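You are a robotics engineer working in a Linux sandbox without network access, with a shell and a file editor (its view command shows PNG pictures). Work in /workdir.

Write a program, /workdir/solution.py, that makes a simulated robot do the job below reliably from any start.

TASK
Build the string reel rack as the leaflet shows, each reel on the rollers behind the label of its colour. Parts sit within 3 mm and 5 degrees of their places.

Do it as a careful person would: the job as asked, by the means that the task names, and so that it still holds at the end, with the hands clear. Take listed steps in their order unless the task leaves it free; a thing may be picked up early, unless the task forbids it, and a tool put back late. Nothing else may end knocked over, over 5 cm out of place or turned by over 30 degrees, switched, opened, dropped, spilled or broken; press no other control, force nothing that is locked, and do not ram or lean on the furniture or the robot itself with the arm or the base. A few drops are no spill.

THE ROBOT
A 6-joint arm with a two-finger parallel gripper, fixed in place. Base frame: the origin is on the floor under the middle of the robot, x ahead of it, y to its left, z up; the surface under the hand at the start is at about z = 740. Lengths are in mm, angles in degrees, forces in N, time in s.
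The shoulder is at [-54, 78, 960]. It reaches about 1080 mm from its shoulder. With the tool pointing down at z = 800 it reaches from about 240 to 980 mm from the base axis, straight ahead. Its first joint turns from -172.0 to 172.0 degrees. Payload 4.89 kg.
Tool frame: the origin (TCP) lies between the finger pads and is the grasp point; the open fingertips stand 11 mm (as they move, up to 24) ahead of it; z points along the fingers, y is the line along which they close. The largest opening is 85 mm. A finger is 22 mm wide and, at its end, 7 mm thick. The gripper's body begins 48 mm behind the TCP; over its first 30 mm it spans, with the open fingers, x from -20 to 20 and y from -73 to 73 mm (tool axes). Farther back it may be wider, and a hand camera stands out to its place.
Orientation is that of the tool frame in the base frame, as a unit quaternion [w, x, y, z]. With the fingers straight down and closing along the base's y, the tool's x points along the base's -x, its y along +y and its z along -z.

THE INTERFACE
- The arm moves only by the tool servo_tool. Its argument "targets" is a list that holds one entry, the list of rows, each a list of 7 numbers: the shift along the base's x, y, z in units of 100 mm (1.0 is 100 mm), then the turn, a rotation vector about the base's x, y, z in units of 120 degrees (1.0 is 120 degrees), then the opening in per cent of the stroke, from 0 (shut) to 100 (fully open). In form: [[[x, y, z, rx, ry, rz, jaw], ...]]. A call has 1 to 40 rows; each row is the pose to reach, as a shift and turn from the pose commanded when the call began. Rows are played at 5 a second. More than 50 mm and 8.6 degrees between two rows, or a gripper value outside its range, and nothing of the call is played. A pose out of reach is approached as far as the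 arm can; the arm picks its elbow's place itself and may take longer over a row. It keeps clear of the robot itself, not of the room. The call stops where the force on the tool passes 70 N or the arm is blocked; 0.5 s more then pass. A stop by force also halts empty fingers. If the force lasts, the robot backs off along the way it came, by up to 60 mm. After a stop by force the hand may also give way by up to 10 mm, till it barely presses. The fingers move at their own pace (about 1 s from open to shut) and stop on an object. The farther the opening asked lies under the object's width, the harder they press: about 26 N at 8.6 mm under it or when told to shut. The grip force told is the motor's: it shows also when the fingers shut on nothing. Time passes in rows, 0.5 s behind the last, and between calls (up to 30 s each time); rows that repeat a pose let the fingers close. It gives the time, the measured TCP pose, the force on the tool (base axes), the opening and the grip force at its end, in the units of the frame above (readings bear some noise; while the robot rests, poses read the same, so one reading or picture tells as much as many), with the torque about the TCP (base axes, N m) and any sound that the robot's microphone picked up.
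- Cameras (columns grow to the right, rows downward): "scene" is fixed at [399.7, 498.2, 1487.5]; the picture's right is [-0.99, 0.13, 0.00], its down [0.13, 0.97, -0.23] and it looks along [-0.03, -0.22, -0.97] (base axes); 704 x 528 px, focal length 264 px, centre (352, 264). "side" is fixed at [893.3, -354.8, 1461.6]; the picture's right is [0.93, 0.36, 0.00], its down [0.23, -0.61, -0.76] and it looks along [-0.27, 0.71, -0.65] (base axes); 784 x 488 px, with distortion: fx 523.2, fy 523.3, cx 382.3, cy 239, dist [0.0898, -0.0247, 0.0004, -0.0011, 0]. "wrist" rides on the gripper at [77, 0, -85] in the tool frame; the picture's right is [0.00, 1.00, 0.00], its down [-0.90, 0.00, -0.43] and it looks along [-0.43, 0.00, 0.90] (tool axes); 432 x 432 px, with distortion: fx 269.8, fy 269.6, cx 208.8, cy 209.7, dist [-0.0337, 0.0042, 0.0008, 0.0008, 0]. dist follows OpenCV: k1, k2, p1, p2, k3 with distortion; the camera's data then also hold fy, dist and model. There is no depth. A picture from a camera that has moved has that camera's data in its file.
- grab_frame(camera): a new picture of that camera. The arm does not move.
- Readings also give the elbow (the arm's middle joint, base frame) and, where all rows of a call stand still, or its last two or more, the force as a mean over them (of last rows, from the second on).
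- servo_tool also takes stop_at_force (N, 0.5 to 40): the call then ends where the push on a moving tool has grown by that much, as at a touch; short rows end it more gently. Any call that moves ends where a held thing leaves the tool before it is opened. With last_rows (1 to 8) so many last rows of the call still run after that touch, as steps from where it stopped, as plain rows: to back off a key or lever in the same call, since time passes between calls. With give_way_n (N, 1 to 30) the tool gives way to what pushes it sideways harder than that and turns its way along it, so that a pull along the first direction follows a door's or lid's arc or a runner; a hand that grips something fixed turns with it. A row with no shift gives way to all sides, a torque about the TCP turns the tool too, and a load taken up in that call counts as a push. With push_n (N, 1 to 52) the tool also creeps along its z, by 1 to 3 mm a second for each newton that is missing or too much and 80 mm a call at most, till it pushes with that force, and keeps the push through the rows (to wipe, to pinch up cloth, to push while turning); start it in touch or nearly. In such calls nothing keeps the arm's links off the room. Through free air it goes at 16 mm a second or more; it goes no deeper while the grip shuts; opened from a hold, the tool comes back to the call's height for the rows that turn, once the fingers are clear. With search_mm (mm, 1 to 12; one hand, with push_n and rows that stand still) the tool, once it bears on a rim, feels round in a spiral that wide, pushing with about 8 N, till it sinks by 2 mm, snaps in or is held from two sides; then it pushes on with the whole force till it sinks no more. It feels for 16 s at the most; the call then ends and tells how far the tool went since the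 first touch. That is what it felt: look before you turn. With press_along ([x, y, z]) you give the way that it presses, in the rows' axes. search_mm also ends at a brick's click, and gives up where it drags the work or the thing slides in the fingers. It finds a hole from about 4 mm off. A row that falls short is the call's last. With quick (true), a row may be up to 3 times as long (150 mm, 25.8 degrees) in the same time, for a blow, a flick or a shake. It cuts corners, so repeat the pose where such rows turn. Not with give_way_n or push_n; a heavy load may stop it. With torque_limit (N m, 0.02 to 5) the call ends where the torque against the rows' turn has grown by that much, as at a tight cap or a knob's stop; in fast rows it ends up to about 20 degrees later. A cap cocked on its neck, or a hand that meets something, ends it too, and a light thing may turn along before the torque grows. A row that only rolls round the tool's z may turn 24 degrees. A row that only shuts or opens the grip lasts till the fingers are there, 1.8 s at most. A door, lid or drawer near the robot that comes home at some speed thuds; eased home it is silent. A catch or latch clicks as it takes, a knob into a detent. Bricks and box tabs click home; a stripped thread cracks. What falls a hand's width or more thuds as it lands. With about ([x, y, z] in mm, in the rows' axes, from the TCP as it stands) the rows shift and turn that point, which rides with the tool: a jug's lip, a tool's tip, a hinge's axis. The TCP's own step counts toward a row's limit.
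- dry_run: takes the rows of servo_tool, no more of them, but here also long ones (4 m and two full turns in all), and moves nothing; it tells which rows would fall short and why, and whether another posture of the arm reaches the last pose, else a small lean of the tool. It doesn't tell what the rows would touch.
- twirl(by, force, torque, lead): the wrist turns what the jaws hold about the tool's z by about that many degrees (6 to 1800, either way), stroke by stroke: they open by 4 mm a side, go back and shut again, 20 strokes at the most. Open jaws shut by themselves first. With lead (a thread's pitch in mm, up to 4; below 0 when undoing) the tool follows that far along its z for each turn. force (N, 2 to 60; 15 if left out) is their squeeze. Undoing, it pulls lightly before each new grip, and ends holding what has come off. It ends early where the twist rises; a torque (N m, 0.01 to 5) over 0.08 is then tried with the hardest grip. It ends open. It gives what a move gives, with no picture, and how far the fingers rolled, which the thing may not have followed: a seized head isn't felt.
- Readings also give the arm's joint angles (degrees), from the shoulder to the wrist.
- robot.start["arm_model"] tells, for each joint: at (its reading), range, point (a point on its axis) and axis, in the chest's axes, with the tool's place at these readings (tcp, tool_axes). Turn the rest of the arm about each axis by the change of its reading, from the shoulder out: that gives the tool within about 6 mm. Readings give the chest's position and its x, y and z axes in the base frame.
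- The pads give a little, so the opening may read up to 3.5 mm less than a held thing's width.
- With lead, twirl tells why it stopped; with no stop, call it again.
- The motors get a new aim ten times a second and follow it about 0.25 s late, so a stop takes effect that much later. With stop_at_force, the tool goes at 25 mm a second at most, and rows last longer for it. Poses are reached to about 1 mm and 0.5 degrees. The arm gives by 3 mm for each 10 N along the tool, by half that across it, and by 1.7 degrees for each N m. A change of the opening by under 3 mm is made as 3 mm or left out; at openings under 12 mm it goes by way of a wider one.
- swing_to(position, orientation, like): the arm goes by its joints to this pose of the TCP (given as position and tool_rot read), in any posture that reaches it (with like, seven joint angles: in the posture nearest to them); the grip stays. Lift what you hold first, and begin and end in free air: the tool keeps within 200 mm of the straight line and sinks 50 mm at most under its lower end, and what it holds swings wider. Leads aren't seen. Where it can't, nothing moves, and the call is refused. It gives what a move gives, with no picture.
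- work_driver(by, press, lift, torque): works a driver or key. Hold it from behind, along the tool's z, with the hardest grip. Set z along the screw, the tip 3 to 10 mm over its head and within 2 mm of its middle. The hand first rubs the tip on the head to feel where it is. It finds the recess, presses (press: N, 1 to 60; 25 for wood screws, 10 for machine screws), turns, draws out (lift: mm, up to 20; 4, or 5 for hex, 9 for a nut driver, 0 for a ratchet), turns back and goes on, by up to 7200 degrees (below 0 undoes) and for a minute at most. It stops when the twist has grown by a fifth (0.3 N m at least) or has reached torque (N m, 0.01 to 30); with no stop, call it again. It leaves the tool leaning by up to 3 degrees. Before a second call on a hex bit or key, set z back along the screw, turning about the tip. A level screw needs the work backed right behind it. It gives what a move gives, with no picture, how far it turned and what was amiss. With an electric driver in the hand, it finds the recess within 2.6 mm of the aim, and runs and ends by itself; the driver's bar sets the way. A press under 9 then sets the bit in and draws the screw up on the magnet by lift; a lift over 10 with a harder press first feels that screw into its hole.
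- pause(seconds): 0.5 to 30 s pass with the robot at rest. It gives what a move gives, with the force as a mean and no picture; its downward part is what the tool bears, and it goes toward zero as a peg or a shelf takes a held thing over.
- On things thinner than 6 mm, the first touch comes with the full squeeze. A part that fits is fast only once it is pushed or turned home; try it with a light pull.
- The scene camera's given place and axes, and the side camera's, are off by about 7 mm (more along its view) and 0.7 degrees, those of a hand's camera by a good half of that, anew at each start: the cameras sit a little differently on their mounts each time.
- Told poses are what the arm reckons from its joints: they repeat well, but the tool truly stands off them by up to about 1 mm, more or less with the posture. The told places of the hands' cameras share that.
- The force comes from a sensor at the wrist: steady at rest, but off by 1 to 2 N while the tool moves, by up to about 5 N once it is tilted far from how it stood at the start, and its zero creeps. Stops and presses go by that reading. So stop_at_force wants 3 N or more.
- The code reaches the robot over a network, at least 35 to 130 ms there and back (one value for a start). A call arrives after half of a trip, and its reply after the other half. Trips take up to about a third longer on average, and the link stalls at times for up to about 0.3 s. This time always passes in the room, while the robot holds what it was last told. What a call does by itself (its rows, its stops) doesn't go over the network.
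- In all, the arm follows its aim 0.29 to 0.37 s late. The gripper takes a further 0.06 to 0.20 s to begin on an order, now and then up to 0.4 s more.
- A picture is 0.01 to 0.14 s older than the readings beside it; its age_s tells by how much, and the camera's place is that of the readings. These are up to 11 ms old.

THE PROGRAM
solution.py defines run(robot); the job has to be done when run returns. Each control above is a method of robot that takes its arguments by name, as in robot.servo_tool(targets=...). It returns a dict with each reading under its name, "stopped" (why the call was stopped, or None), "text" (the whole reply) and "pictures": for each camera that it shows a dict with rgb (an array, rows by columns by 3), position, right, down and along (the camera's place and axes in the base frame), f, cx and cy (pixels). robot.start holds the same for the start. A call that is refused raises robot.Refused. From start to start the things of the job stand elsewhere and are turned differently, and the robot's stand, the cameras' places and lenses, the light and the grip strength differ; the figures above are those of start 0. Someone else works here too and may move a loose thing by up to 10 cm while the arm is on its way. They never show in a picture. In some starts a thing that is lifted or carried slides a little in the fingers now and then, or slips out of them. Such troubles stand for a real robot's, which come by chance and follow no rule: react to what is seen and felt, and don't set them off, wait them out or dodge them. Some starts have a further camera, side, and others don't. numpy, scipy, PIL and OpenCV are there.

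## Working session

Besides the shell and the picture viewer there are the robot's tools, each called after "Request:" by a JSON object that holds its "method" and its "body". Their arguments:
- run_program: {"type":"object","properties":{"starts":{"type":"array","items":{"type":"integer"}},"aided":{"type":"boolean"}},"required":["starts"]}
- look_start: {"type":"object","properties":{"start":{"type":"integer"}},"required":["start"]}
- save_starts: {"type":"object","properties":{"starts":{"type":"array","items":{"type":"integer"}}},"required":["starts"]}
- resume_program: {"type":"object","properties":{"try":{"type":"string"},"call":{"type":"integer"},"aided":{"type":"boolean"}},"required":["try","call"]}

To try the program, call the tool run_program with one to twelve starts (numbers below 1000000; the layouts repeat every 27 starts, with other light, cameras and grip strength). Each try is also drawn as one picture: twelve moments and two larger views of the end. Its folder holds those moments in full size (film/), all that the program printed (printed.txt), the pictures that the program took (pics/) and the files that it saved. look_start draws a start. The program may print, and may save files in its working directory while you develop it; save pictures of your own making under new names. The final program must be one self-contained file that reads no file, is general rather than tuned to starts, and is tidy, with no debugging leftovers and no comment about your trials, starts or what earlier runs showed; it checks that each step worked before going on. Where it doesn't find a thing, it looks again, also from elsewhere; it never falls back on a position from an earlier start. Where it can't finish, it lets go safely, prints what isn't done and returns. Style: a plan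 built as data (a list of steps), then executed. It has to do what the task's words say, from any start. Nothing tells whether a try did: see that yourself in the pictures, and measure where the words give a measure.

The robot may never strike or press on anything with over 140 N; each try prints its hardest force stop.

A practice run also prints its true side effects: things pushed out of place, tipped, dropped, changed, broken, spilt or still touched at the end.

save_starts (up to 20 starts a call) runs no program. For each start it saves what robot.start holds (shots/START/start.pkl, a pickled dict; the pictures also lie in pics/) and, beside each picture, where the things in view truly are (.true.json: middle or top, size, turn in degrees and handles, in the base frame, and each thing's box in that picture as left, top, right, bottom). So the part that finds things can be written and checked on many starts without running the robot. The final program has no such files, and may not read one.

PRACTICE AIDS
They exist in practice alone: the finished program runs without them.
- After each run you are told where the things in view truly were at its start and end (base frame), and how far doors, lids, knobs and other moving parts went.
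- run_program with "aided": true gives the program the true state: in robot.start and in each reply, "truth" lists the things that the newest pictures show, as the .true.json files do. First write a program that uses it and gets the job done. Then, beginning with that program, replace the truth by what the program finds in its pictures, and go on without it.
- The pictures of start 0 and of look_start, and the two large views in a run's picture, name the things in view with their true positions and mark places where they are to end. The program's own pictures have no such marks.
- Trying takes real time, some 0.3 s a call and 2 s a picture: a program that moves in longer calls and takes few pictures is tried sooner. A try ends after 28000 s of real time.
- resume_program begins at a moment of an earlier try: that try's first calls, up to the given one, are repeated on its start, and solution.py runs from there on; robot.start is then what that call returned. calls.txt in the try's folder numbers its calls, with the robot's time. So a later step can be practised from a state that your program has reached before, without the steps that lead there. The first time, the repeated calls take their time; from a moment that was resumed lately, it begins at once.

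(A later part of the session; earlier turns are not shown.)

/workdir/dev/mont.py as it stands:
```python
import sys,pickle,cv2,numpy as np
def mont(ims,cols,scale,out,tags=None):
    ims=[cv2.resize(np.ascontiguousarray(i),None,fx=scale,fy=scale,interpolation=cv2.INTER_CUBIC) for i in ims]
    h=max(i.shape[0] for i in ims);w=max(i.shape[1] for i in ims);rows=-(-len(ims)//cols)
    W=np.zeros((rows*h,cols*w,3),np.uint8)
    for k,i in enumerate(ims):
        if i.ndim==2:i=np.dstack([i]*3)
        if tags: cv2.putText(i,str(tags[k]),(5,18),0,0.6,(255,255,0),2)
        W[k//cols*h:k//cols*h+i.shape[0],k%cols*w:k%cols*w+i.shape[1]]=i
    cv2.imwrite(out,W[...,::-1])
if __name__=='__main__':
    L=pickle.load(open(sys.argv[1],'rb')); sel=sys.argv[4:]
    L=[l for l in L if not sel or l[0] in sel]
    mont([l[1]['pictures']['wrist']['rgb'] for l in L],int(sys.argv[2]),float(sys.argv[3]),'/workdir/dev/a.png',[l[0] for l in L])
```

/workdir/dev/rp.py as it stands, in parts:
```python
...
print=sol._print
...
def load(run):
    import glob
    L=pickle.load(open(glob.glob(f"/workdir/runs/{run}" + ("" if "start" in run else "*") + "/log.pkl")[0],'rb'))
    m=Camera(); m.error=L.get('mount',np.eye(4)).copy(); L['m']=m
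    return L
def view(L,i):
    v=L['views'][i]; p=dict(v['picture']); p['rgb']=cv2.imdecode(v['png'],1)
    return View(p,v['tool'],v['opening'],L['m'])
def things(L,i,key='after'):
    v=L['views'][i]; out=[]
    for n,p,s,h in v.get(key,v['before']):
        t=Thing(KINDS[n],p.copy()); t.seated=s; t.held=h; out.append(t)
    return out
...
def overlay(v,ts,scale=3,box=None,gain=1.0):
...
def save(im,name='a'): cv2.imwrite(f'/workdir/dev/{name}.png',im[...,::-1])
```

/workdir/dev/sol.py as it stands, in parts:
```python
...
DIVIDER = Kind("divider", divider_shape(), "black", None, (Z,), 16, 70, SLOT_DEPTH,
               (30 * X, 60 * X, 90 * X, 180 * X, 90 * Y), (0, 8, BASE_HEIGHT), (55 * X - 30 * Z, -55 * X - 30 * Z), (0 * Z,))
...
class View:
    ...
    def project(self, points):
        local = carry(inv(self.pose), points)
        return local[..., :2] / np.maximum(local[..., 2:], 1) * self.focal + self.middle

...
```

```bash
cd /workdir/runs; awk '/^\[1[3-9][0-9]\]/' 017_start20/trace.txt | grep -v settle | grep -v view | cut -c1-170 | head -80; echo; grep "seated?" 017_start20/trace.txt
```

```text
[131] fit part 0.53 158 [-0.06 -0.65 -0.  ] [0.   0.   0.01]
[134] gripped 15.8 [ 1.2 -1.2  1.3] [-0.04  0.04 -0.15]
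[135]    true black divider [435.0, 592.0, 793.0] -137.0 90 in tool [98.6  5.9 80.6] w 15.8
[135]    true black divider [510.0, 656.0, 849.0] 134.0 0 in tool [ 0.   0.6 24.7] w 15.8
[136] fit held 0.89 104 [-0.78 -0.14 -0.47] [-0.04 -0.   -0.09] centre [-0.73 -0.14 24.83]
[136] choice 0.64
[137]    true black divider [448.0, 604.0, 756.0] -48.0 90 in tool [364.9 151.7 102.7] w 15.8
[137]    true black divider [626.0, 252.0, 836.0] 49.0 0 in tool [-0.   0.8 24.9] w 15.8
[138] fit held 0.63 107 [-0.94 -0.48  1.38] [-0.06 -1.2  -0.07] centre [-1.84 -0.61 26.19]
[138] fit base 0.79 294 [-0.04  0.11  0.01] [-0.   -0.    0.03]
[140]    true black divider [626.0, 253.0, 813.0] 49.0 1 in tool [-0.2  0.9 25.2] w 15.8
[141]    true black divider [625.0, 253.0, 799.0] 49.0 1 in tool [ 0.2  0.2 24.5] w 15.8
[142] TEXT ["stopped in row 7: the force on the tool changed by as much as was asked; the commanded pose now lies on the row's line, as far along as the tool got"]
[142]    true black divider [625.0, 253.0, 790.0] 49.0 3 in tool [ 0.6  0.  24.3] w 15.8
[142] inserted divider 0 True before [  0.62   0.08 -17.26] after [-0.27  0.25 -8.08] [-0.1 -0.4 -0.9]
[143] fit held 0.49 92 [-0.94  0.24  1.05] [-0.01  0.    0.18] centre [-2.78 -0.37 27.24]
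[143] height [6.55 7.44]
[144]    true black divider [625.0, 253.0, 807.0] 49.0 2 in tool [ 0.5  0.  25.2] w 15.8
[145]    true black divider [624.0, 254.0, 815.0] 49.0 2 in tool [ 0.3  0.6 25.4] w 15.8
[146] fit held 0.55 103 [-0.42  0.12  0.6 ] [-0.03  0.    0.04] centre [-3.2  -0.25 27.84]
[146] fit base 0.73 259 [ 0.01 -0.04  0.  ] [-0.   -0.    0.03]
[147]    true black divider [624.0, 254.0, 801.0] 49.0 2 in tool [ 0.1  0.5 25.2] w 15.8
[149] TEXT ["stopped in row 9: the force on the tool changed by as much as was asked; the commanded pose now lies on the row's line, as far along as the tool got"]
[149]    true black divider [624.0, 253.0, 789.0] 50.0 4 in tool [ 0.4 -0.2 24.3] w 15.8
[149] inserted divider 1 True before [  0.56  -0.21 -17.79] after [-0.52  0.29 -5.42] [ 0.6 -1.5 -0.4]
[150] fit held 0.47 91 [0.39 0.04 0.71] [-0.01  0.    0.01] centre [-2.81 -0.21 28.55]
[150] height [4.46 4.93]
[151]    true black divider [624.0, 254.0, 808.0] 50.0 4 in tool [ 0.6  0.7 25.3] w 15.8
[152]    true black divider [624.0, 254.0, 816.0] 50.0 4 in tool [ 0.4  0.8 25.1] w 15.8
[153] fit held 0.59 106 [ 0.29  0.11 -0.04] [-0.01  0.   -0.02] centre [-2.52 -0.1  28.51]
[153] fit base 0.71 259 [0.29 0.1  0.01] [ 0.   -0.    0.02]
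[154]    true black divider [626.0, 253.0, 802.0] 50.0 4 in tool [ 0.   0.4 24.2] w 15.8
[156] TEXT ["stopped in row 9: the force on the tool changed by as much as was asked; the commanded pose now lies on the row's line, as far along as the tool got"]
[156]    true black divider [625.0, 253.0, 788.0] 49.0 5 in tool [ 0.4 -0.2 24. ] w 15.8
[156] inserted divider 2 True before [ -0.54   0.99 -17.25] after [-0.69  0.68 -3.45] [ 0.3 -1.7 -0.4]
[157] fit held 0.46 92 [ 0.09 -0.06  0.5 ] [-0.02  0.   -0.05] centre [-2.44 -0.15 29.01]
[157] height [2.86 2.99]
[158]    true black divider [626.0, 253.0, 809.0] 50.0 5 in tool [-0.1  0.4 24.6] w 15.8
[159]    true black divider [625.0, 253.0, 817.0] 50.0 5 in tool [-0.   0.6 24.3] w 15.8
[160] fit held 0.53 104 [-0.37  0.17  0.06] [-0.02  0.    0.07] centre [-2.81  0.02 29.07]
[160] fit base 0.71 259 [-0.03 -0.21  0.  ] [ 0.   -0.   -0.05]
[161]    true black divider [624.0, 254.0, 802.0] 50.0 5 in tool [ 0.6  0.1 24.6] w 15.8
[163] TEXT ["stopped in row 10: the force on the tool changed by as much as was asked; the commanded pose now lies on the row's line, as far along as the tool got"]
[163]    true black divider [623.0, 255.0, 787.0] 50.0 5 in tool [ 1.1  0.7 24.9] w 15.8
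[163] inserted divider 3 True before [  2.     0.22 -17.33] after [ 1.32  0.25 -2.74] [ 1.5 -1.2  1. ]
[164] fit held 0.47 86 [-1.14  0.12 -0.94] [-0.    3.13 -0.02] centre [-3.26  0.14 28.26]
[164] height [0.58 6.63]
[165]    true black divider [623.0, 255.0, 807.0] 50.0 5 in tool [ 1.   0.3 25. ] w 15.8
[166]    true black divider [624.0, 254.0, 816.0] 50.0 2 in tool [ 0.5  0.4 24.1] w 15.8
[167] fit held 0.58 97 [-0.01  0.01 -0.31] [ 0.   -0.   -0.05] centre [-3.27  0.15 27.94]
[167] fit base 0.79 262 [ 0.12 -0.1   0.02] [-0.   -0.   -0.05]
[168]    true black divider [624.0, 254.0, 800.0] 50.0 2 in tool [ 0.8 -0.2 24.6] w 15.8
[170] TEXT ["stopped in row 8: the force on the tool changed by as much as was asked; the commanded pose now lies on the row's line, as far along as the tool got"]
[170]    true black divider [624.0, 254.0, 789.0] 50.0 4 in tool [ 0.7  0.4 24.3] w 15.8
[170] inserted divider 4 True before [ -0.98   0.32 -16.83] after [-0.56  0.36 -5.43] [-0.1 -0.9  0.2]
[171] fit held 0.57 83 [ 0.33 -0.19  0.64] [-0.04  0.    0.01] centre [-2.95 -0.04 28.58]
[171] height [4.8 4.8]
[172]    true black divider [624.0, 254.0, 809.0] 50.0 4 in tool [ 0.7  0.3 24. ] w 15.8
[173]    true black divider [624.0, 254.0, 817.0] 50.0 4 in tool [ 0.9  0.6 24.5] w 15.8
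[174] fit held 0.57 97 [ 0.4  -0.08 -0.01] [-0.06  0.   -0.06] centre [-2.54 -0.1  28.57]
[174] fit base 0.74 262 [-0.02  0.1   0.02] [-0.   -0.   -0.01]
[175]    true black divider [624.0, 252.0, 802.0] 49.0 4 in tool [ 0.2  0.6 24. ] w 15.8
[178] TEXT ["stopped in row 9: the force on the tool changed by as much as was asked; the commanded pose now lies on the row's line, as far along as the tool got"]
[178]    true black divider [624.0, 253.0, 788.0] 49.0 4 in tool [ 0.5  0.2 24.3] w 15.8
[178] inserted divider 5 True before [ -1.    -1.04 -16.95] after [-0.42 -0.39 -3.76] [ 1.1 -0.3 -1.1]
[179] fit held 0.55 80 [0.21 0.1  0.23] [-0.01  0.    0.07] centre [-2.33 -0.   28.81]
[179] height [3.46 3.6 ]
[180]    true black divider [624.0, 252.0, 808.0] 49.0 4 in tool [ 0.3  0.5 24.8] w 15.8
[181]    true black divider [624.0, 253.0, 817.0] 49.0 4 in tool [ 0.8  0.1 23.9] w 15.8
[182] fit held 0.61 101 [ 0.29  0.05 -0.27] [-0.04  0.   -0.05] centre [-2.04  0.06 28.54]
[182] fit base 0.76 262 [-0.04  0.03  0.01] [-0.   -0.    0.02]
[183]    true black divider [625.0, 255.0, 802.0] 49.0 4 in tool [ 1.2  0.7 23.9] w 15.8
[186] TEXT ["stopped in row 9: the force on the tool changed by as much as was asked; the commanded pose now lies on the row's line, as far along as the tool got"]
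[186]    true black divider [625.0, 254.0, 787.0] 49.0 5 in tool [ 0.7  0.8 24.6] w 15.8
[186] inserted divider 6 True before [ -0.54   1.05 -16.48] after [-0.35  0.6  -3.08] [ 0.5 -1.2 -0.5]
[187] fit held 0.51 83 [-0.09 -0.09  0.17] [-0.03  0.   -0.02] centre [-2.12 -0.03 28.71]
[187] height [2.33 3.44]
[188]    true black divider [625.0, 254.0, 808.0] 49.0 5 in tool [ 0.8  0.2 24.2] w 15.8
[189]    true black divider [624.0, 253.0, 816.0] 49.0 5 in tool [ 1.   0.5 24.5] w 15.8
[190] fit held 0.57 99 [ 0.19 -0.05 -0.04] [-0.03 -0.   -0.02] centre [-1.93 -0.07 28.67]

[196] seated? divider into slot 1 0.69 142 0.89
[263] seated? divider into slot 2 0.68 142 0.69
[380] seated? divider into slot 3 0.71 140 0.48
[469] seated? divider into slot 4 0.68 142 0.38
[475] seated? divider into slot 1 0.49 373 0.82
[475] seated? divider into slot 2 0.81 328 0.43
[475] seated? divider into slot 3 0.43 328 0.86
[475] seated? divider into slot 4 0.95 336 0.83
[496] seated? divider into slot 3 0.73 142 0.37
[502] seated? divider into slot 1 0.5 365 0.79
[502] seated? divider into slot 2 0.75 328 0.97
[502] seated? divider into slot 4 0.94 328 0.49
[502] seated? divider into slot 3 0.74 328 0.79
```

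```bash
cd /workdir/dev; cat rp.py show.py off.py held.py; cat ed.py
```

```text
import sys,pickle,cv2,numpy as np
sys.path.insert(0,'/workdir/dev')
import sol
from sol import *
print=sol._print
from mont import mont
KINDS={k.name:k for k in [BASE,LEAFLET,*PARTS]}
def load(run):
    import glob
    L=pickle.load(open(glob.glob(f"/workdir/runs/{run}" + ("" if "start" in run else "*") + "/log.pkl")[0],'rb'))
    m=Camera(); m.error=L.get('mount',np.eye(4)).copy(); L['m']=m
    return L
def view(L,i):
    v=L['views'][i]; p=dict(v['picture']); p['rgb']=cv2.imdecode(v['png'],1)
    return View(p,v['tool'],v['opening'],L['m'])
def things(L,i,key='after'):
    v=L['views'][i]; out=[]
    for n,p,s,h in v.get(key,v['before']):
        t=Thing(KINDS[n],p.copy()); t.seated=s; t.held=h; out.append(t)
    return out
def true_things(L,i):
    return [x for x in map(sol.truth_thing,L['views'][i]['truth']) if x]
def overlay(v,ts,scale=3,box=None,gain=1.0):
    im=cv2.resize((255*(v.rgb/255)**(1/gain)).astype(np.uint8),None,fx=scale,fy=scale,interpolation=cv2.INTER_CUBIC)
    for t in ts:
        m=match_edges(v,t,[o for o in ts if o is not t],2.5)
        if not len(m.points): continue
        for p,q,f in zip(v.project(carry(t.pose,m.points)),m.pixels,m.found):
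            P=tuple(int(x) for x in np.round(((p+.5)*scale-.5)*16)); Q=tuple(int(x) for x in np.round(((q+.5)*scale-.5)*16))
            cv2.circle(im,P,16,(255,0,0) if f else (255,0,255),-1,cv2.LINE_AA,4)
            if f: cv2.circle(im,Q,12,(0,255,0),-1,cv2.LINE_AA,4)
    if box: im=im[int(box[1]*scale):int(box[3]*scale),int(box[0]*scale):int(box[2]*scale)]
    return im
def save(im,name='a'): cv2.imwrite(f'/workdir/dev/{name}.png',im[...,::-1])
from rp import *
# show.py scale cols run:ids ...
ims=[];tags=[]
for a in sys.argv[3:]:
    r,ids=a.split(':'); L=load(r)
    for part in ids.split(','):
        lo,_,hi=part.partition('-')
        for i in range(int(lo),min(int(hi or lo)+1,len(L['views']))):
            ims.append(cv2.imdecode(L['views'][i]['png'],1)); tags.append(f'{r} {i}')
mont(ims,int(sys.argv[2]),float(sys.argv[1]),'/workdir/dev/a.png',tags)
from rp import *
import time
def builder(run,i,key='after'):
    L=load(run); vs=[view(L,k) for k in range(12)]; L['m'].tint=table_tint(vs[:6])
    class R: start=L['start']; Refused=KeyError
    b=Builder(sol._Robot(R)); b.camera=L['m']; b.room=Room(vs,things(L,11)); b.things=things(L,i,key); b.base=[t for t in b.things if t.kind is BASE][0]
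    b.plan=make_plan(('teal','orange','purple'))
    for s in b.plan:
        for t in b.things:
            if t.seated and t.kind is s.kind and t.misfit(b.base.pose@s.seat)<4: b.built[s]=t
    return b,L
def last(): return float([o for o in sol._OUT if 'choice' in o][-1].split()[2])
from rp import *
import glob,os,collections
from multiprocessing import Pool
cv2.setNumThreads(1)
def shares(thing,v,others):
    m=match_edges(v,thing,others,2.5)
    if not len(m.points): return 0,0
    ok=m.found&(abs(m.misses(v,thing.pose))<1); c=abs(m.normals[:,1])>0.7
    soft=m.found*np.exp(-0.5*(m.misses(v,thing.pose)/1.2)**2)
    return ok[c].sum()/(c.sum()+5), soft[c].sum()/(c.sum()+5)
VAR=[('old',0,0,0),('doubt',0,0,.06),('cross',.4,0,0),('soft',0,.4,0),('soft+d',0,.4,.04)]
def see(v,part,others,var,turning):
    _,w1,w2,d0=var
    pads=v.tool@shift(z=fingertip(part.kind.width)-8); along=0.1 if part.kind is UPRIGHT else 1
    def ff(pose,swing,doubt):
        f=fit_edges(Thing(part.kind,pose),[v],others,pads,(along,.2,1,.2,swing,.2),(4,2.5,1.5))
        a,b=shares(Thing(part.kind,f.pose),v,others) if w1+w2 else (0,0)
        return replace(f,support=(1-w1-w2)*f.support+w1*a+w2*b-doubt)
    swing=0.5 if part.kind is UPRIGHT or turning else 0.03
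    fit=max(ff(shift(z=-s)@part.pose,swing,abs(s)/600+d0*(s!=0)) for s in SLIDES[:10])
    if part.kind.spin_axis!=1:
        fit=max(fit,*(ff(pads@turn(a*Y)@inv(pads)@p,2,.12) for a in (-6,-4,-2,2,4,6) for p in (fit.pose,)))
    return fit
def one(run):
    L=load(run); rows=[]; cur=None; last=-9
    for i,vv in enumerate(L['views']):
        ts=things(L,i,'before'); h=[t for t in ts if t.held]
        if not h or not vv['truth']: continue
        h=h[0]; v=view(L,i); others=[t for t in ts if not t.held]
        if i!=last+1: cur=[inv(v.tool)@h.pose]*len(VAR); first=i
        last=i
        if i-first>7: continue
        tr=[t for t in true_things(L,i) if t.kind is h.kind]
        tc=[np.array(t['centre']) for t in vv['truth'] if h.kind.name.split()[0] in t['name']]
        if not tc: continue
        c=min(tc,key=lambda c:norm(c-h.centre)); c=carry(inv(v.tool),c); row=[]
        turning=abs(h.pose[2,2])<.9 and h.kind.spin_axis in (None,2)
        for k,var in enumerate(VAR):
            f=see(v,Thing(h.kind,v.tool@cur[k]),others,var,turning)
            if f.support>.35: cur[k]=inv(v.tool)@f.pose
            e=c-carry(cur[k],93*Z if h.kind is UPRIGHT else h.kind.shape.centre); row.append((e[0],e[2],f.support))
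        if not turning and abs(row[0][1])<15: rows.append((run,i,h.kind.name.split()[-1]+('-deep' if h.kind is DIVIDER and run>'015' else ''),row))
    return rows
if __name__=='__main__':
    runs=[os.path.basename(d) for a in sys.argv[1:] for d in sorted(glob.glob(f'/workdir/runs/{a}*'))]
    with Pool(2) as p: rows=sum(p.map(one,runs,1),[])
    pickle.dump(rows,open('held.pkl','wb'))
    for kind in sorted({r[2] for r in rows}):
        A=np.array([r[3] for r in rows if r[2]==kind]); print(kind,len(A))
        for k,var in enumerate(VAR):
            a=A[:,k]; print('  %-7s x mean %.2f rms %.2f  z mean %.2f rms %.2f  |z|>2.5: %d  support min %.2f p5 %.2f'%(var[0],a[:,0].mean(),np.sqrt((a[:,0]**2).mean()),a[:,1].mean(),np.sqrt((a[:,1]**2).mean()),(abs(a[:,1])>2.5).sum(),a[:,2].min(),np.percentile(a[:,2],5)))
def sub(f,a,b):
    import glob
    f=glob.glob(f'/workdir/src/{f}*')[0]
    s=open(f).read(); assert s.count(a)>=1,(f,a); open(f,'w').write(s.replace(a,b))
```

```bash
cd /workdir/dev; grep -n "view" ../runs/017_start20/trace.txt | awk '/\[13[5-9]\]|\[14[0-6]\]|\[19[0-9]\]/' ; cat > t.py <<'E'
from rp import *
ims=[]
for run,ids in (('017_start6',(38,39,40,41)),):
    L=load(run)
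    for i in ids:
        v=view(L,i); ts=things(L,i)
        ims.append(overlay(v,[t for t in ts if t.held or t.seated],3,(110,130,310,390),1.8))
save(np.hstack(ims))
E
python3 t.py
```

```text
175:[136] view 52
180:[138] view 53
189:[143] view 54
194:[146] view 55
280:[190] view 67
289:[196] view 68
294:[198] view 69
```

View /workdir/dev/a.png

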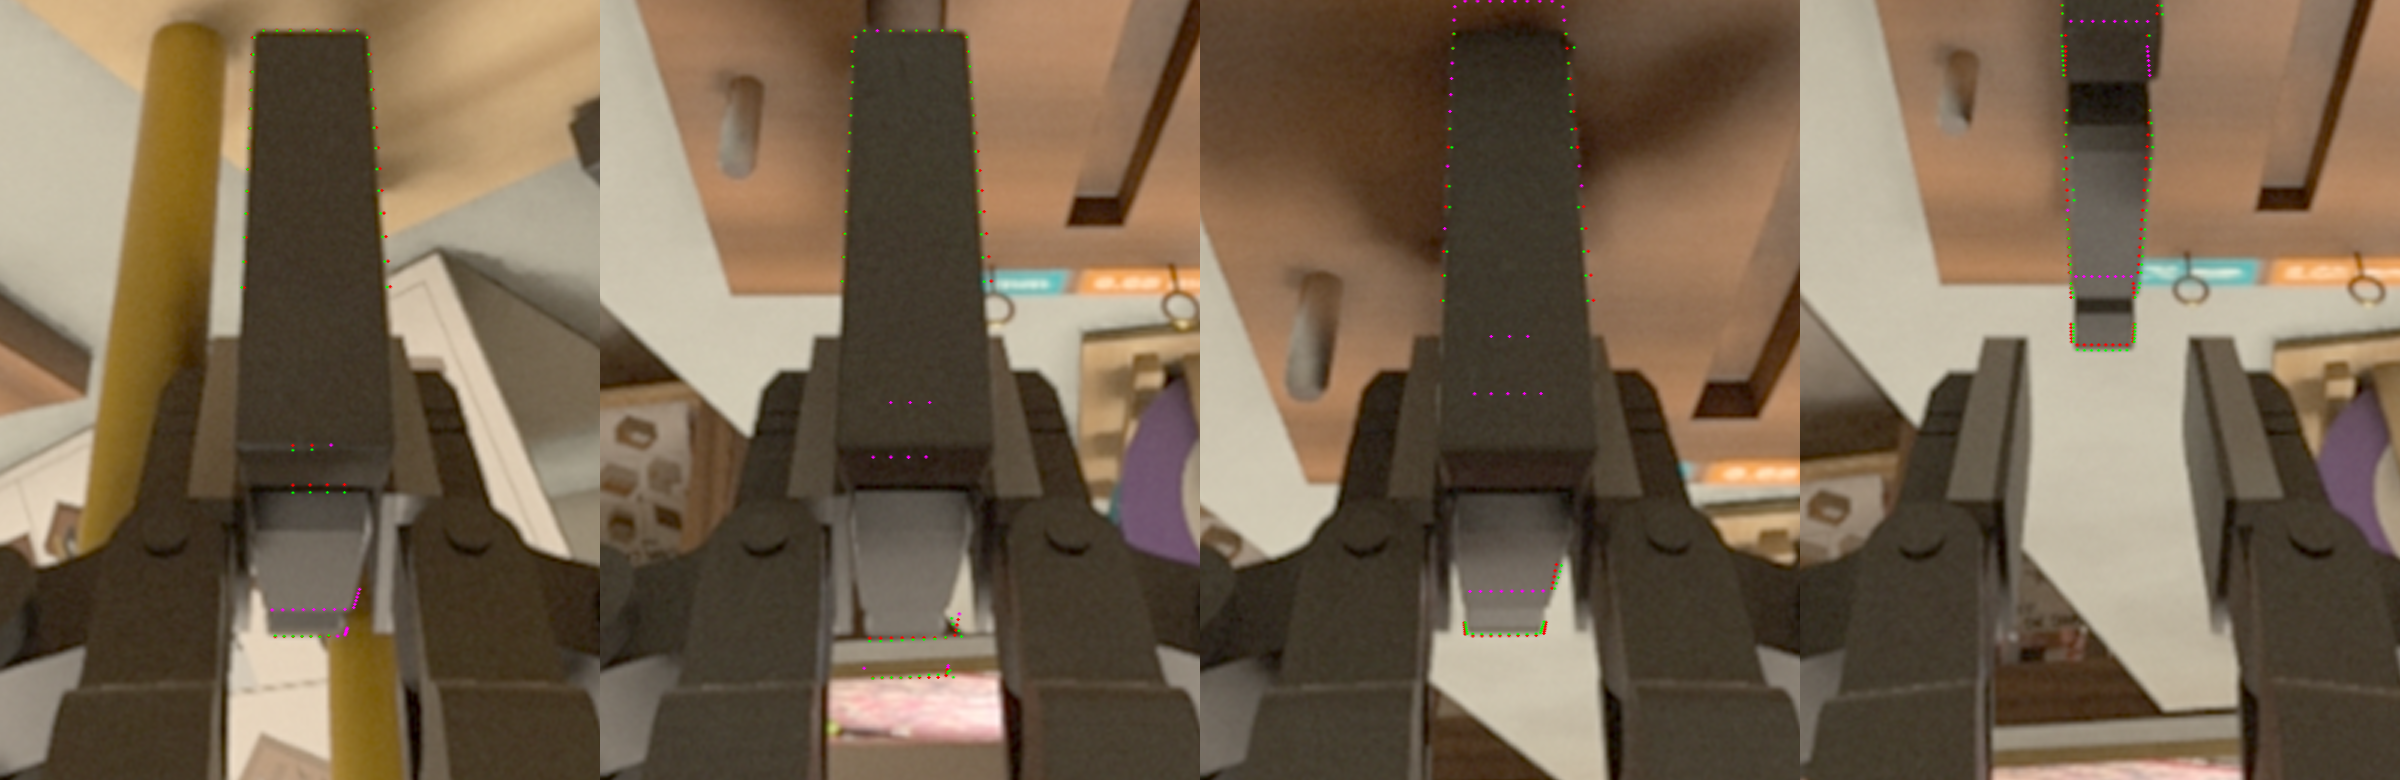

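```bash
cd /workdir/dev; cat > t.py <<'E'
from rp import *
ims=[]
for run,ids in (('017_start20',(52,53,54,55,67)),):
    L=load(run)
    for i in ids:
        v=view(L,i); ts=things(L,i)
        ims.append(overlay(v,[t for t in ts if t.held or t.seated],3,(140,130,280,410),2.0))
save(np.hstack(ims))
E
python3 t.py
```

```text
(no output)
```

View /workdir/dev/a.png

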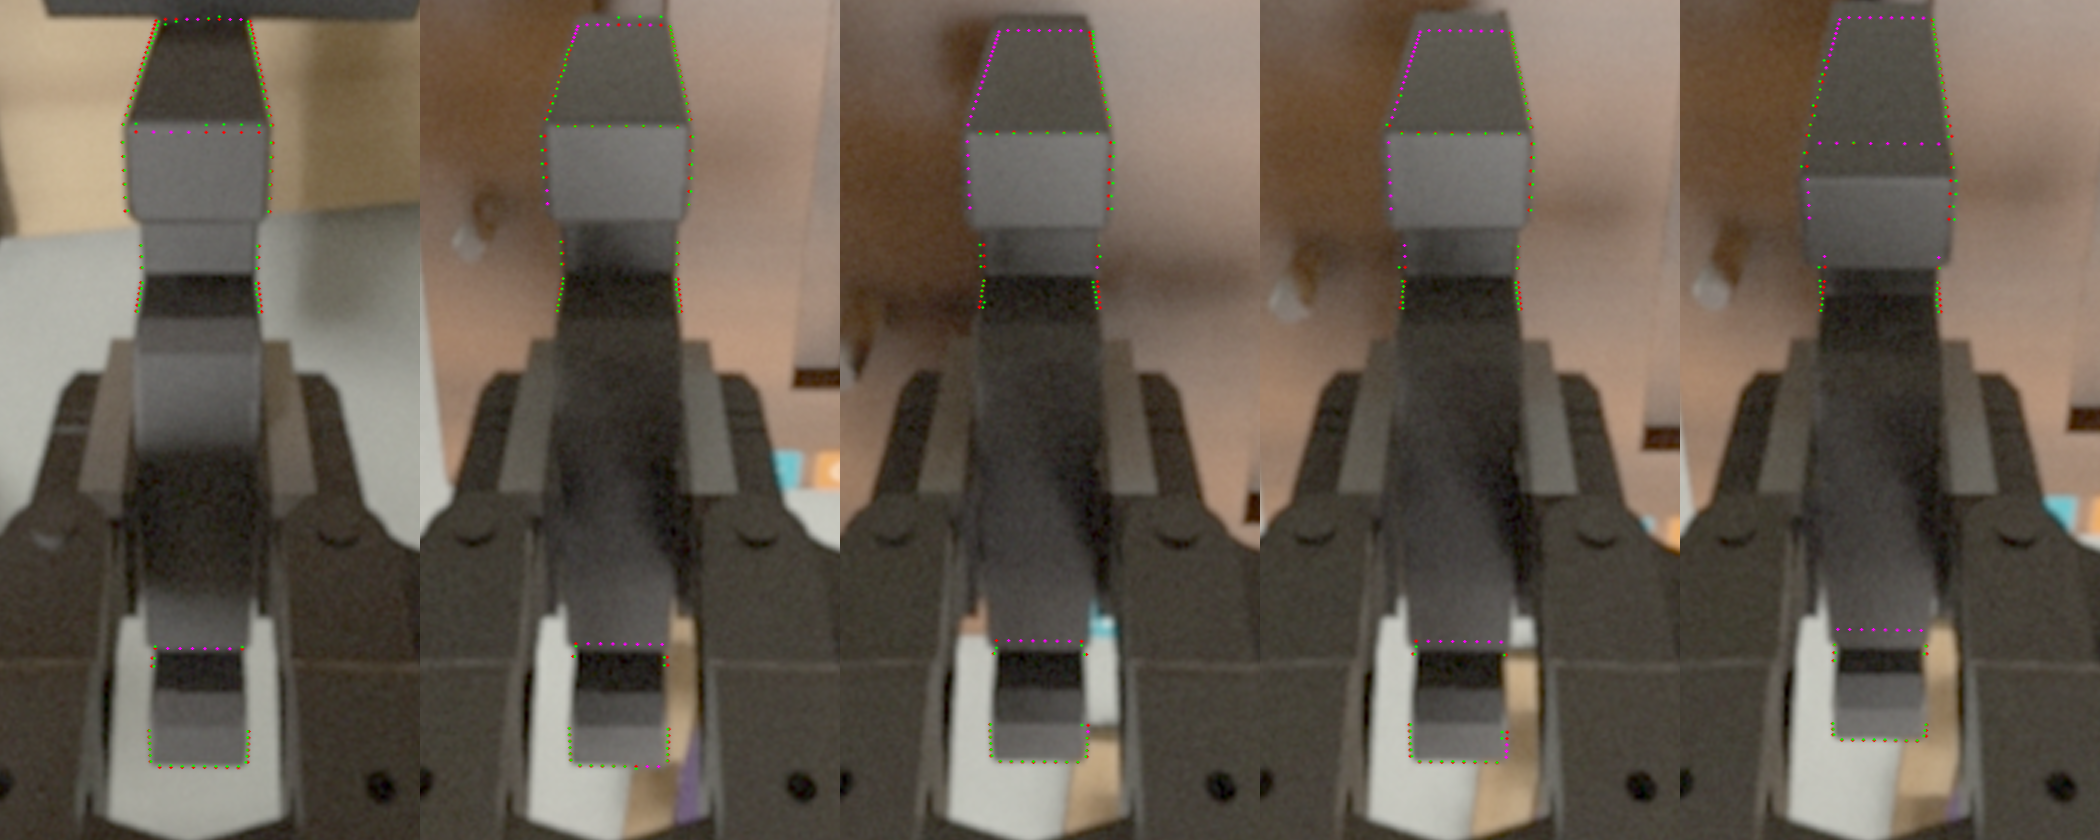

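```bash
cd /workdir/runs; for s in 23; do cat 017_start$s/printed.txt; grep -E "== step|PRINT| grip |set aside|draw out|height|seated|gripped|found div|missing div" 017_start$s/trace.txt | cut -c1-130; done | head -150
```

```text
divider into slot 1: staged drop 5/18
divider into slot 1: staged drop 8/19
divider into slot 1: stopped in row 7: the held thing left the tool
divider into slot 1: staged drop 8/17
divider into slot 1: the fingers missed the divider
divider into slot 1: the fingers missed the divider
Giving up, as 16 tries did not get the divider into slot 1. Not done: divider into slot 1, divider into slot 2, divider into slot 3, divider into slot 4.
real 1742 cpu 212
[24] found divider 0.84 [351.85 686.69 778.  ] [  -0.      0.   -141.58]
[24] found divider 0.86 [175.86 734.15 770.  ] [   0.      0.   -117.91]
[24] found divider 0.78 [352.21 617.02 778.  ] [   0.     -0.   -133.27]
[24] found divider 0.74 [393.01 578.7  778.  ] [ 0.   -0.   46.81]
[24] == step divider into slot 1 1
[24] grip divider [352.21 617.02 778.  ] [-0.    0.   25.45] lean 0.0 30 None
[29] gripped 16.0 [-0.4 -0.5 -0.2] [-0.03  0.32  0.16]
[34] PRINT divider into slot 1: staged drop 5/18
[43] found divider 0.59 [448.49 583.07 777.3 ] [-171.63  -52.78    0.2 ]
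[43] == step divider into slot 1 2
[43] grip divider [351.65 687.03 778.  ] [ 0.    0.   25.45] lean 0.0 30 None
[48] gripped 16.0 [-0.7 -0.3  0.2] [ 0.22  0.12 -0.05]
[53] PRINT divider into slot 1: staged drop 8/19
[62] found divider 0.65 [340.99 487.45 799.28] [-166.84  -66.52    0.23]
[62] == step divider into slot 1 3
[62] grip divider [340.99 487.45 799.28] [-23.29  -0.1  -19.29] lean 45.01 30 [-1.  0.  0.]
[67] gripped 16.0 [1.9 0.4 0.6] [0.14 0.34 0.18]
[70] set aside [600.  60. 740.] 140
[82] == step divider into slot 1 4
[82] grip divider [601.34  59.77 794.77] [-23.29  -0.02  19.29] lean 45.05 30 [0. 0. 1.]
[87] gripped 16.0 [-1.8 -1.7 -0.1] [ 0.02 -0.49 -0.07]
[90] set aside [600.  30. 740.] 140
[102] == step divider into slot 1 5
[102] grip divider [600.96  29.22 770.04] [-23.29  -0.05 -19.29] lean 45.04 30 [-1.  0.  0.]
[107] gripped 16.0 [-1.2 -0.6 -0.4] [ 0.27 -0.24 -0.13]
[110] set aside [600.  60. 740.] 140
[122] == step divider into slot 1 6
[122] grip divider [601.78  59.24 794.94] [-27.39  -0.03  13.86] lean 29.01 30 [0. 0. 1.]
[127] gripped 16.0 [-1.5 -1.   0. ] [-0.15  0.4   0.05]
[130] set aside [600.  30. 740.] 140
[142] == step divider into slot 1 7
[142] grip divider [600.89  29.2  770.6 ] [ 17.86  -0.06 -23.39] lean 28.85 30 [1. 0. 0.]
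[147] gripped 16.0 [ 0.4  1.1 -0.4] [-0.03  0.07  0.18]
[150] set aside [630.  30. 740.] 340
[162] == step divider into slot 1 8
[162] grip divider [630.78  29.58 794.93] [23.29 -0.01 19.29] lean 44.93 30 [0. 0. 1.]
[167] gripped 16.0 [-0.5  1.8 -0.4] [0.63 0.65 0.28]
[170] set aside [660.   0. 740.] 340
[182] == step divider into slot 1 9
[182] grip divider [661.39  -0.58 770.11] [-0.    0.   25.45] lean 0.0 30 None
[187] gripped 16.0 [-0.9  0.   0.2] [0.37 0.18 0.15]
[188] PRINT divider into slot 1: stopped in row 7: the held thing left the tool
[197] found divider 0.73 [680.67  21.35 752.02] [-85.69   8.06 -12.83]
[197] == step divider into slot 1 10
[197] grip divider [680.67  21.35 752.02] [ -3.5  -17.24   0.73] lean 39.59 67 [-1.  0.  0.]
[202] gripped 60.9 [ 0.  -0.8 -0.2] [0.36 0.23 0.12]
[205] set aside [540.  90. 740.] 220
[217] == step divider into slot 1 11
[217] grip divider [540.13  89.87 795.61] [-23.29  -0.03  19.29] lean 44.95 30 [0. 0. 1.]
[222] gripped 16.0 [-2.4 -1.7 -0.5] [0.34 0.2  0.06]
[225] set aside [600.  60. 740.] 140
[237] == step divider into slot 1 12
[237] grip divider [600.87  59.2  769.92] [ 23.29  -0.05 -19.29] lean 44.95 30 [1. 0. 0.]
[242] gripped 16.0 [ 0.6  1.5 -0.4] [-0.07 -0.07  0.02]
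[245] set aside [660.   0. 740.] 340
[257] == step divider into slot 1 13
[257] grip divider [660.7    0.38 795.09] [23.29 -0.   19.29] lean 44.95 30 [0. 0. 1.]
[262] gripped 16.0 [-0.4  1.3 -0.1] [-0.04  0.59  0.38]
[265] set aside [630.   0. 740.] 340
[277] == step divider into slot 1 14
[277] grip divider [630.9   0.6 770.2] [ 0.   -0.   25.45] lean 0.0 30 None
[282] gripped 16.0 [-0.4  0.1  0.3] [-0.02  0.02 -0.04]
[287] PRINT divider into slot 1: staged drop 8/17
[296] found divider 0.65 [529.56 259.2  783.  ] [  26.37  -64.87 -111.03]
[296] == step divider into slot 1 15
[296] grip divider [529.56 259.2  783.  ] [-5.65 14.28  4.35] lean 51.05 74 [-1.  0.  0.]
[301] gripped 45.2 [-10.6   6.4  14.4] [-3.45 -2.91  4.41]
[302] PRINT divider into slot 1: the fingers missed the divider
[309] == step divider into slot 1 16
[309] grip divider [531.93 256.13 782.37] [ 5.34 14.05  5.32] lean 38.09 74 [1. 0. 0.]
[314] gripped 47.3 [-6.1  6.  16.7] [ 3.28 -2.82  4.56]
[315] PRINT divider into slot 1: the fingers missed the divider
[322] found divider 0.72 [536.34 254.26 782.64] [  25.2   -66.09 -111.72]
[322] == step divider into slot 1 17
[322] PRINT Giving up, as 16 tries did not get the divider into slot 1. Not done: divider into slot 1, divider into slot 2, divide
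```

```bash
cd /workdir/runs; grep -E "^\[(62|7[5-9]|8[0-2]|9[5-9]|10[0-2]|11[5-9]|12[0-2]|13[5-9]|14[0-2]|19[1-7]|21[0-7]|23[0-7]|29[0-9]|30[0-2])\]" 017_start23/trace.txt | grep -E "true black|reviewed div|view " | cut -c1-120 | awk '/view [0-9]/ {printf "%s%s ", $1,$3; next} {print ""; print}' | grep -v '^$'
```

```text
[62]21 [78]26 [80]27 [82]28 
[82] reviewed divider 0.7 [ 0.69  0.58 -0.17]
[98]33 [100]34 [102]35 
[102] reviewed divider 0.79 [ 0.93 -0.54  0.16]
[118]40 [120]41 [122]42 
[122] reviewed divider 0.67 [ 1.04 -0.44 -0.09]
[138]47 [140]48 [142]49 
[142] reviewed divider 0.79 [ 0.56 -0.56  1.08]
[193]65 [195]66 [197]67 [213]72 [215]73 [217]74 
[217] reviewed divider 0.68 [ 0.37 -0.22  0.48]
[233]79 [235]80 [237]81 
[237] reviewed divider 0.79 [ 0.47 -0.6  -0.34]
[292]98 [294]99 [296]100 [298]101 
[301]    true black divider [533.0, 254.0, 785.0] -31.0 51 in tool [-6.6 -5.6 19.3] w 45.2
[302]    true black divider [532.0, 256.0, 783.0] -29.0 58 in tool [-10.2  -4.   22.6] w 74.5
```

```bash
cd /workdir/dev; cat > t.py <<'E'
from rp import *
L=load('017_start23'); ims=[]
for ids,c in (((26,27,28),(601,60,795)),((40,41,42),(601,60,795)),((98,99,100),(529,259,783))):
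    row=[]
    for i in ids:
        v=view(L,i); ts=things(L,ids[-1]); t=min(ts,key=lambda t:norm(t.centre-c)+1000*(t.kind is not DIVIDER))
        x,y=np.clip(v.project(t.centre),70,362).astype(int)
        row.append(overlay(v,[t],3,(x-70,y-70,x+70,y+70),1.6))
    ims.append(np.hstack(row))
    print([ (t['centre'],t.get('tilt')) for t in L['views'][ids[-1]]['truth'] if 'divider' in t['name']])
save(np.vstack(ims))
for i in (21,35,49,67,74,81): print(i,[ (t['centre'],t.get('tilt')) for t in L['views'][i]['truth'] if 'divider' in t['name']])
E
python3 t.py
```

```text
[([176.0, 734.0, 770.0], 0), ([601.0, 60.0, 795.0], 90), ([457.0, 593.0, 778.0], 180), ([392.0, 578.0, 778.0], 0)]
[([176.0, 734.0, 770.0], 0), ([602.0, 59.0, 795.0], 90), ([457.0, 593.0, 778.0], 180), ([392.0, 578.0, 778.0], 0)]
[([176.0, 734.0, 770.0], 0), ([529.0, 259.0, 783.0], 57), ([457.0, 593.0, 778.0], 180), ([392.0, 578.0, 778.0], 0)]
21 [([176.0, 734.0, 770.0], 0), ([341.0, 487.0, 800.0], 180), ([457.0, 593.0, 778.0], 180), ([392.0, 578.0, 778.0], 0)]
35 [([176.0, 734.0, 770.0], 0), ([601.0, 29.0, 770.0], 180), ([457.0, 593.0, 778.0], 180), ([392.0, 578.0, 778.0], 0)]
49 [([176.0, 734.0, 770.0], 0), ([600.0, 30.0, 770.0], 180), ([457.0, 593.0, 778.0], 180), ([392.0, 578.0, 778.0], 0)]
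67 [([176.0, 734.0, 770.0], 0), ([680.0, 21.0, 752.0], 86), ([457.0, 593.0, 778.0], 180), ([392.0, 578.0, 778.0], 0)]
74 [([176.0, 734.0, 770.0], 0), ([540.0, 90.0, 795.0], 90), ([457.0, 593.0, 778.0], 180), ([392.0, 578.0, 778.0], 0)]
81 []
```

View /workdir/dev/a.png

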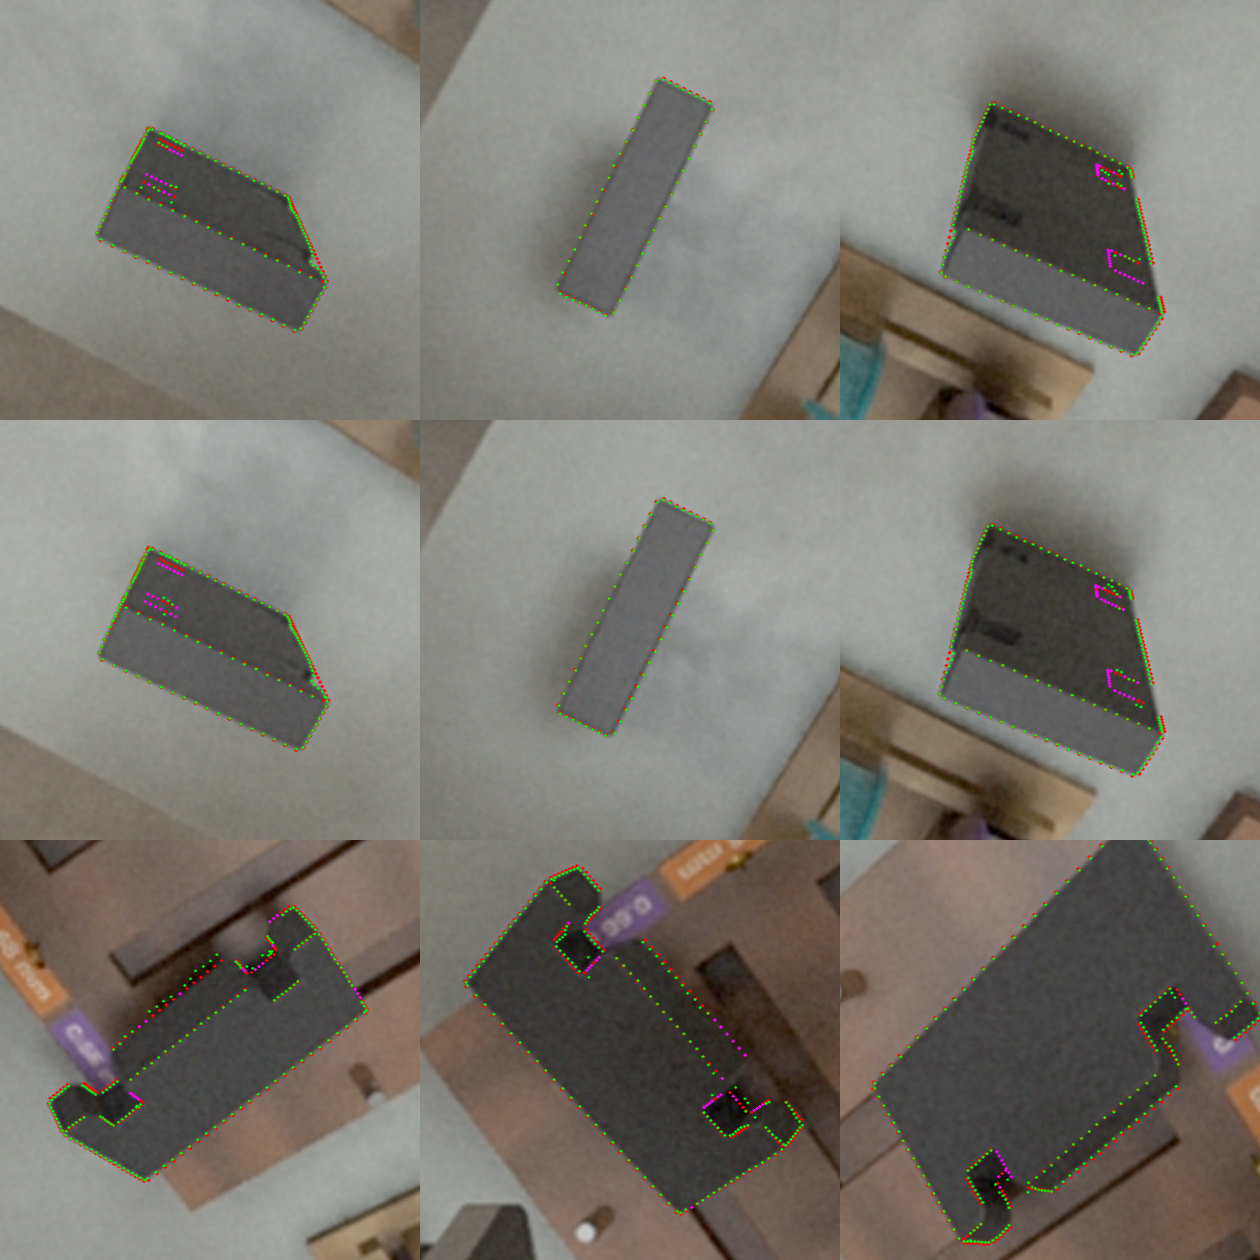

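```bash
cd /workdir/runs; for s in 0; do cat 017_start$s/printed.txt; grep -E "== step|PRINT| grip |set aside|draw out|height|seated|found div|missing div" 017_start$s/trace.txt | cut -c1-130; done | head -90
```

```text
divider into slot 1: staged drop 9/23
divider into slot 2: staged drop 4/20
divider into slot 2: staged drop 11/22
divider into slot 2: the fingers missed the divider
divider into slot 3: stopped in row 14: the held thing left the tool
divider into slot 3: stopped in row 19: the held thing left the tool
divider into slot 4: there is no room to grip the divider
divider into slot 4: there is no room to grip the divider
divider into slot 4: there is no room to grip the divider
divider into slot 4: there is no room to grip the divider
divider into slot 4: there is no room to grip the divider
divider into slot 4: there is no room to grip the divider
divider into slot 4: there is no room to grip the divider
divider into slot 4: there is no room to grip the divider
divider into slot 4: there is no room to grip the divider
divider into slot 4: there is no room to grip the divider
divider into slot 4: there is no room to grip the divider
divider into slot 4: there is no room to grip the divider
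divider into slot 4: there is no room to grip the divider
divider into slot 4: there is no room to grip the divider
divider into slot 4: there is no room to grip the divider
divider into slot 4: there is no room to grip the divider
Giving up, as 16 tries did not get the divider into slot 4. Not done: divider into slot 4.
real 1909 cpu 316
[24] found divider 0.9 [502.71 654.87 778.  ] [ -0.    -0.   126.17]
[24] found divider 0.87 [405.88 644.33 778.  ] [  0.     0.   -14.05]
[24] found divider 0.91 [600.88 666.02 770.  ] [  0.    -0.   -70.48]
[24] found divider 0.86 [381.8  744.02 770.  ] [   0.     -0.   -142.14]
[24] == step divider into slot 1 1
[24] grip divider [381.8  744.02 770.  ] [-0.   -0.   25.45] lean 0.0 30 None
[34] PRINT divider into slot 1: staged drop 9/23
[43] found divider 0.7 [517.32 539.62 756.67] [90.99 -7.18 -6.49]
[43] == step divider into slot 1 2
[43] grip divider [405.68 644.12 778.  ] [ 0.    0.   25.45] lean 0.0 30 None
[60] seated? divider into slot 1 0.7 142 0.57
[60] == step divider into slot 2 1
[60] grip divider [600.92 666.12 770.  ] [-0.    0.   25.45] lean 0.0 30 None
[70] PRINT divider into slot 2: staged drop 4/20
[79] found divider 0.86 [587.57 695.92 770.  ] [  0.     0.   -72.79]
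[79] == step divider into slot 2 2
[79] grip divider [502.6  654.82 778.  ] [-0.   -0.   25.45] lean 0.0 30 None
[89] PRINT divider into slot 2: staged drop 11/22
[98] seated? divider into slot 1 0.85 378 0.43
[98] found divider 0.6 [517.43 539.24 756.61] [90.48 -6.98 -6.66]
[98] found divider 0.58 [551.57 459.41 767.97] [-52.27 146.59 -56.78]
[98] == step divider into slot 2 3
[98] grip divider [551.57 459.41 767.97] [ 18.04 -11.86  -9.67] lean 0.53 74 [-0. -1.  0.]
[104] PRINT divider into slot 2: the fingers missed the divider
[111] missing divider 0.38
[117] found divider 0.59 [554.69 458.05 770.58] [-61.53 169.04   0.43]
[117] == step divider into slot 2 4
[117] grip divider [587.63 696.32 770.  ] [-0.   -0.   25.45] lean 0.0 30 None
[134] seated? divider into slot 2 0.77 142 0.71
[134] == step divider into slot 3 1
[134] grip divider [517.31 539.45 756.18] [-5.51 15.51 -0.08] lean 44.93 74 [-1.  0.  0.]
[142] set aside [630. 150. 740.] 40
[154] == step divider into slot 3 2
[154] grip divider [629.64 150.27 795.52] [-23.29  -0.02  19.29] lean 45.05 30 [0. 0. 1.]
[162] set aside [630. 150. 740.] 300
[163] PRINT divider into slot 3: stopped in row 14: the held thing left the tool
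[172] missing divider 0.24
[178] missing divider 0.24
[184] missing divider 0.24
[190] missing divider 0.36
[196] missing divider 0.36
[202] missing divider 0.36
[208] missing divider 0.36
[214] found divider 0.36 [720.72 591.85 770.  ] [   0.      0.   -132.37]
[214] == step divider into slot 3 3
[214] grip divider [554.69 458.05 770.58] [ 17.86   0.06 -23.39] lean 29.19 30 [1. 0. 0.]
[222] set aside [630. 150. 740.] 120
[234] == step divider into slot 3 4
[234] grip divider [629.98 149.45 795.59] [23.29 -0.03 19.29] lean 44.92 30 [0. 0. 1.]
[242] set aside [690.  90. 740.] 320
[243] PRINT divider into slot 3: stopped in row 19: the held thing left the tool
[252] found divider 0.9 [687.66  81.86 770.  ] [  0.  -0. -28.]
[252] == step divider into slot 3 5
[252] grip divider [687.66  81.86 770.  ] [ 0.   -0.   25.45] lean 0.0 30 None
[269] seated? divider into slot 3 0.8 142 0.25
[269] == step divider into slot 4 1
[269] PRINT divider into slot 4: there is no room to grip the divider
[276] == step divider into slot 4 2
[276] PRINT divider into slot 4: there is no room to grip the divider
[283] == step divider into slot 4 3
[283] PRINT divider into slot 4: there is no room to grip the divider
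[290] == step divider into slot 4 4
[290] PRINT divider into slot 4: there is no room to grip the divider
[297] == step divider into slot 4 5
[297] PRINT divider into slot 4: there is no room to grip the divider
[304] == step divider into slot 4 6
```

```bash
cd /workdir/runs; for s in 17 2 7 12; do echo "## $s"; grep -A9 "draw out" 017_start$s/trace.txt | grep -v " view " | cut -c1-150 | grep -E "draw out|true|TEXT|PRINT"; done
```

```text
## 17
[81] draw out [520.28 217.39 781.03] [ 22.5  -38.97   0.  ] [ 0.  0. -1.]
[83] TEXT ["stopped in row 12: the force on the tool changed by as much as was asked; the commanded pose now lies on the row's line, as far along as t
[84]    true black divider [529.0, 199.0, 770.0] 180.0 90 in tool [14.8 19.5 31.4] w 0.0
[91] draw out [529.02 199.59 769.24] [ 22.5  -38.97   0.  ] [ 0.  0. -1.]
[93] TEXT ["stopped in row 13: the force on the tool changed by as much as was asked; the commanded pose now lies on the row's line, as far along as t
[94]    true black divider [536.0, 189.0, 775.0] -52.0 103 in tool [16.1 28.5 26.3] w 0.0
[95]    true black divider [534.0, 190.0, 770.0] -140.0 90 in tool [18.6 30.5 99.2] w 0.0
## 2
[97] draw out [465.37 443.46 755.12] [ 0. 45.  0.] [ 0.  0. -1.]
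[99] TEXT ["stopped in row 12: the force on the tool changed by as much as was asked; the commanded pose now lies on the row's line, as far along as t
[100]    true black divider [466.0, 488.0, 756.0] 31.0 90 in tool [-0.3 -1.8 31.9] w 0.0
[107] draw out [265.83 551.7  752.89] [38.97 22.5   0.  ] [ 0.  0. -1.]
[109] TEXT ["stopped in row 13: the force on the tool changed by as much as was asked; the commanded pose now lies on the row's line, as far along as 
[110]    true black divider [304.0, 574.0, 753.0] 135.0 96 in tool [ 1.1 -1.9 32.5] w 0.0
## 7
[68] draw out [530.74 133.85 769.1 ] [-22.5   38.97   0.  ] [ 0.  0. -1.]
[70] TEXT ["stopped in row 12: the force on the tool changed by as much as was asked; the commanded pose now lies on the row's line, as far along as t
[71]    true black divider [521.0, 143.0, 770.0] -31.0 90 in tool [-11.9 -27.9  32.1] w 0.0
[78] draw out [521.67 142.85 770.72] [-22.5   38.97   0.  ] [ 0.  0. -1.]
[80] TEXT ["stopped in row 12: the force on the tool changed by as much as was asked; the commanded pose now lies on the row's line, as far along as t
[81]    true black divider [514.0, 148.0, 774.0] -31.0 90 in tool [-16.2 -31.8  27.3] w 0.0
[82]    true black divider [515.0, 147.0, 770.0] -48.0 90 in tool [-16.8 -34.1  99.7] w 0.0
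## 12
[99] draw out [672.3  164.51 766.69] [ 22.5  -38.97   0.  ] [ 0.  0. -1.]
[101] TEXT ["stopped in row 12: the force on the tool changed by as much as was asked; the commanded pose now lies on the row's line, as far along as 
[102]    true black divider [677.0, 158.0, 766.0] -14.0 90 in tool [16.8 32.  29.2] w 0.0
[109] draw out [676.36 158.84 766.34] [ 22.5  -38.97   0.  ] [ 0.  0. -1.]
[111] TEXT ["stopped in row 10: the force on the tool changed by as much as was asked; the commanded pose now lies on the row's line, as far along as 
```

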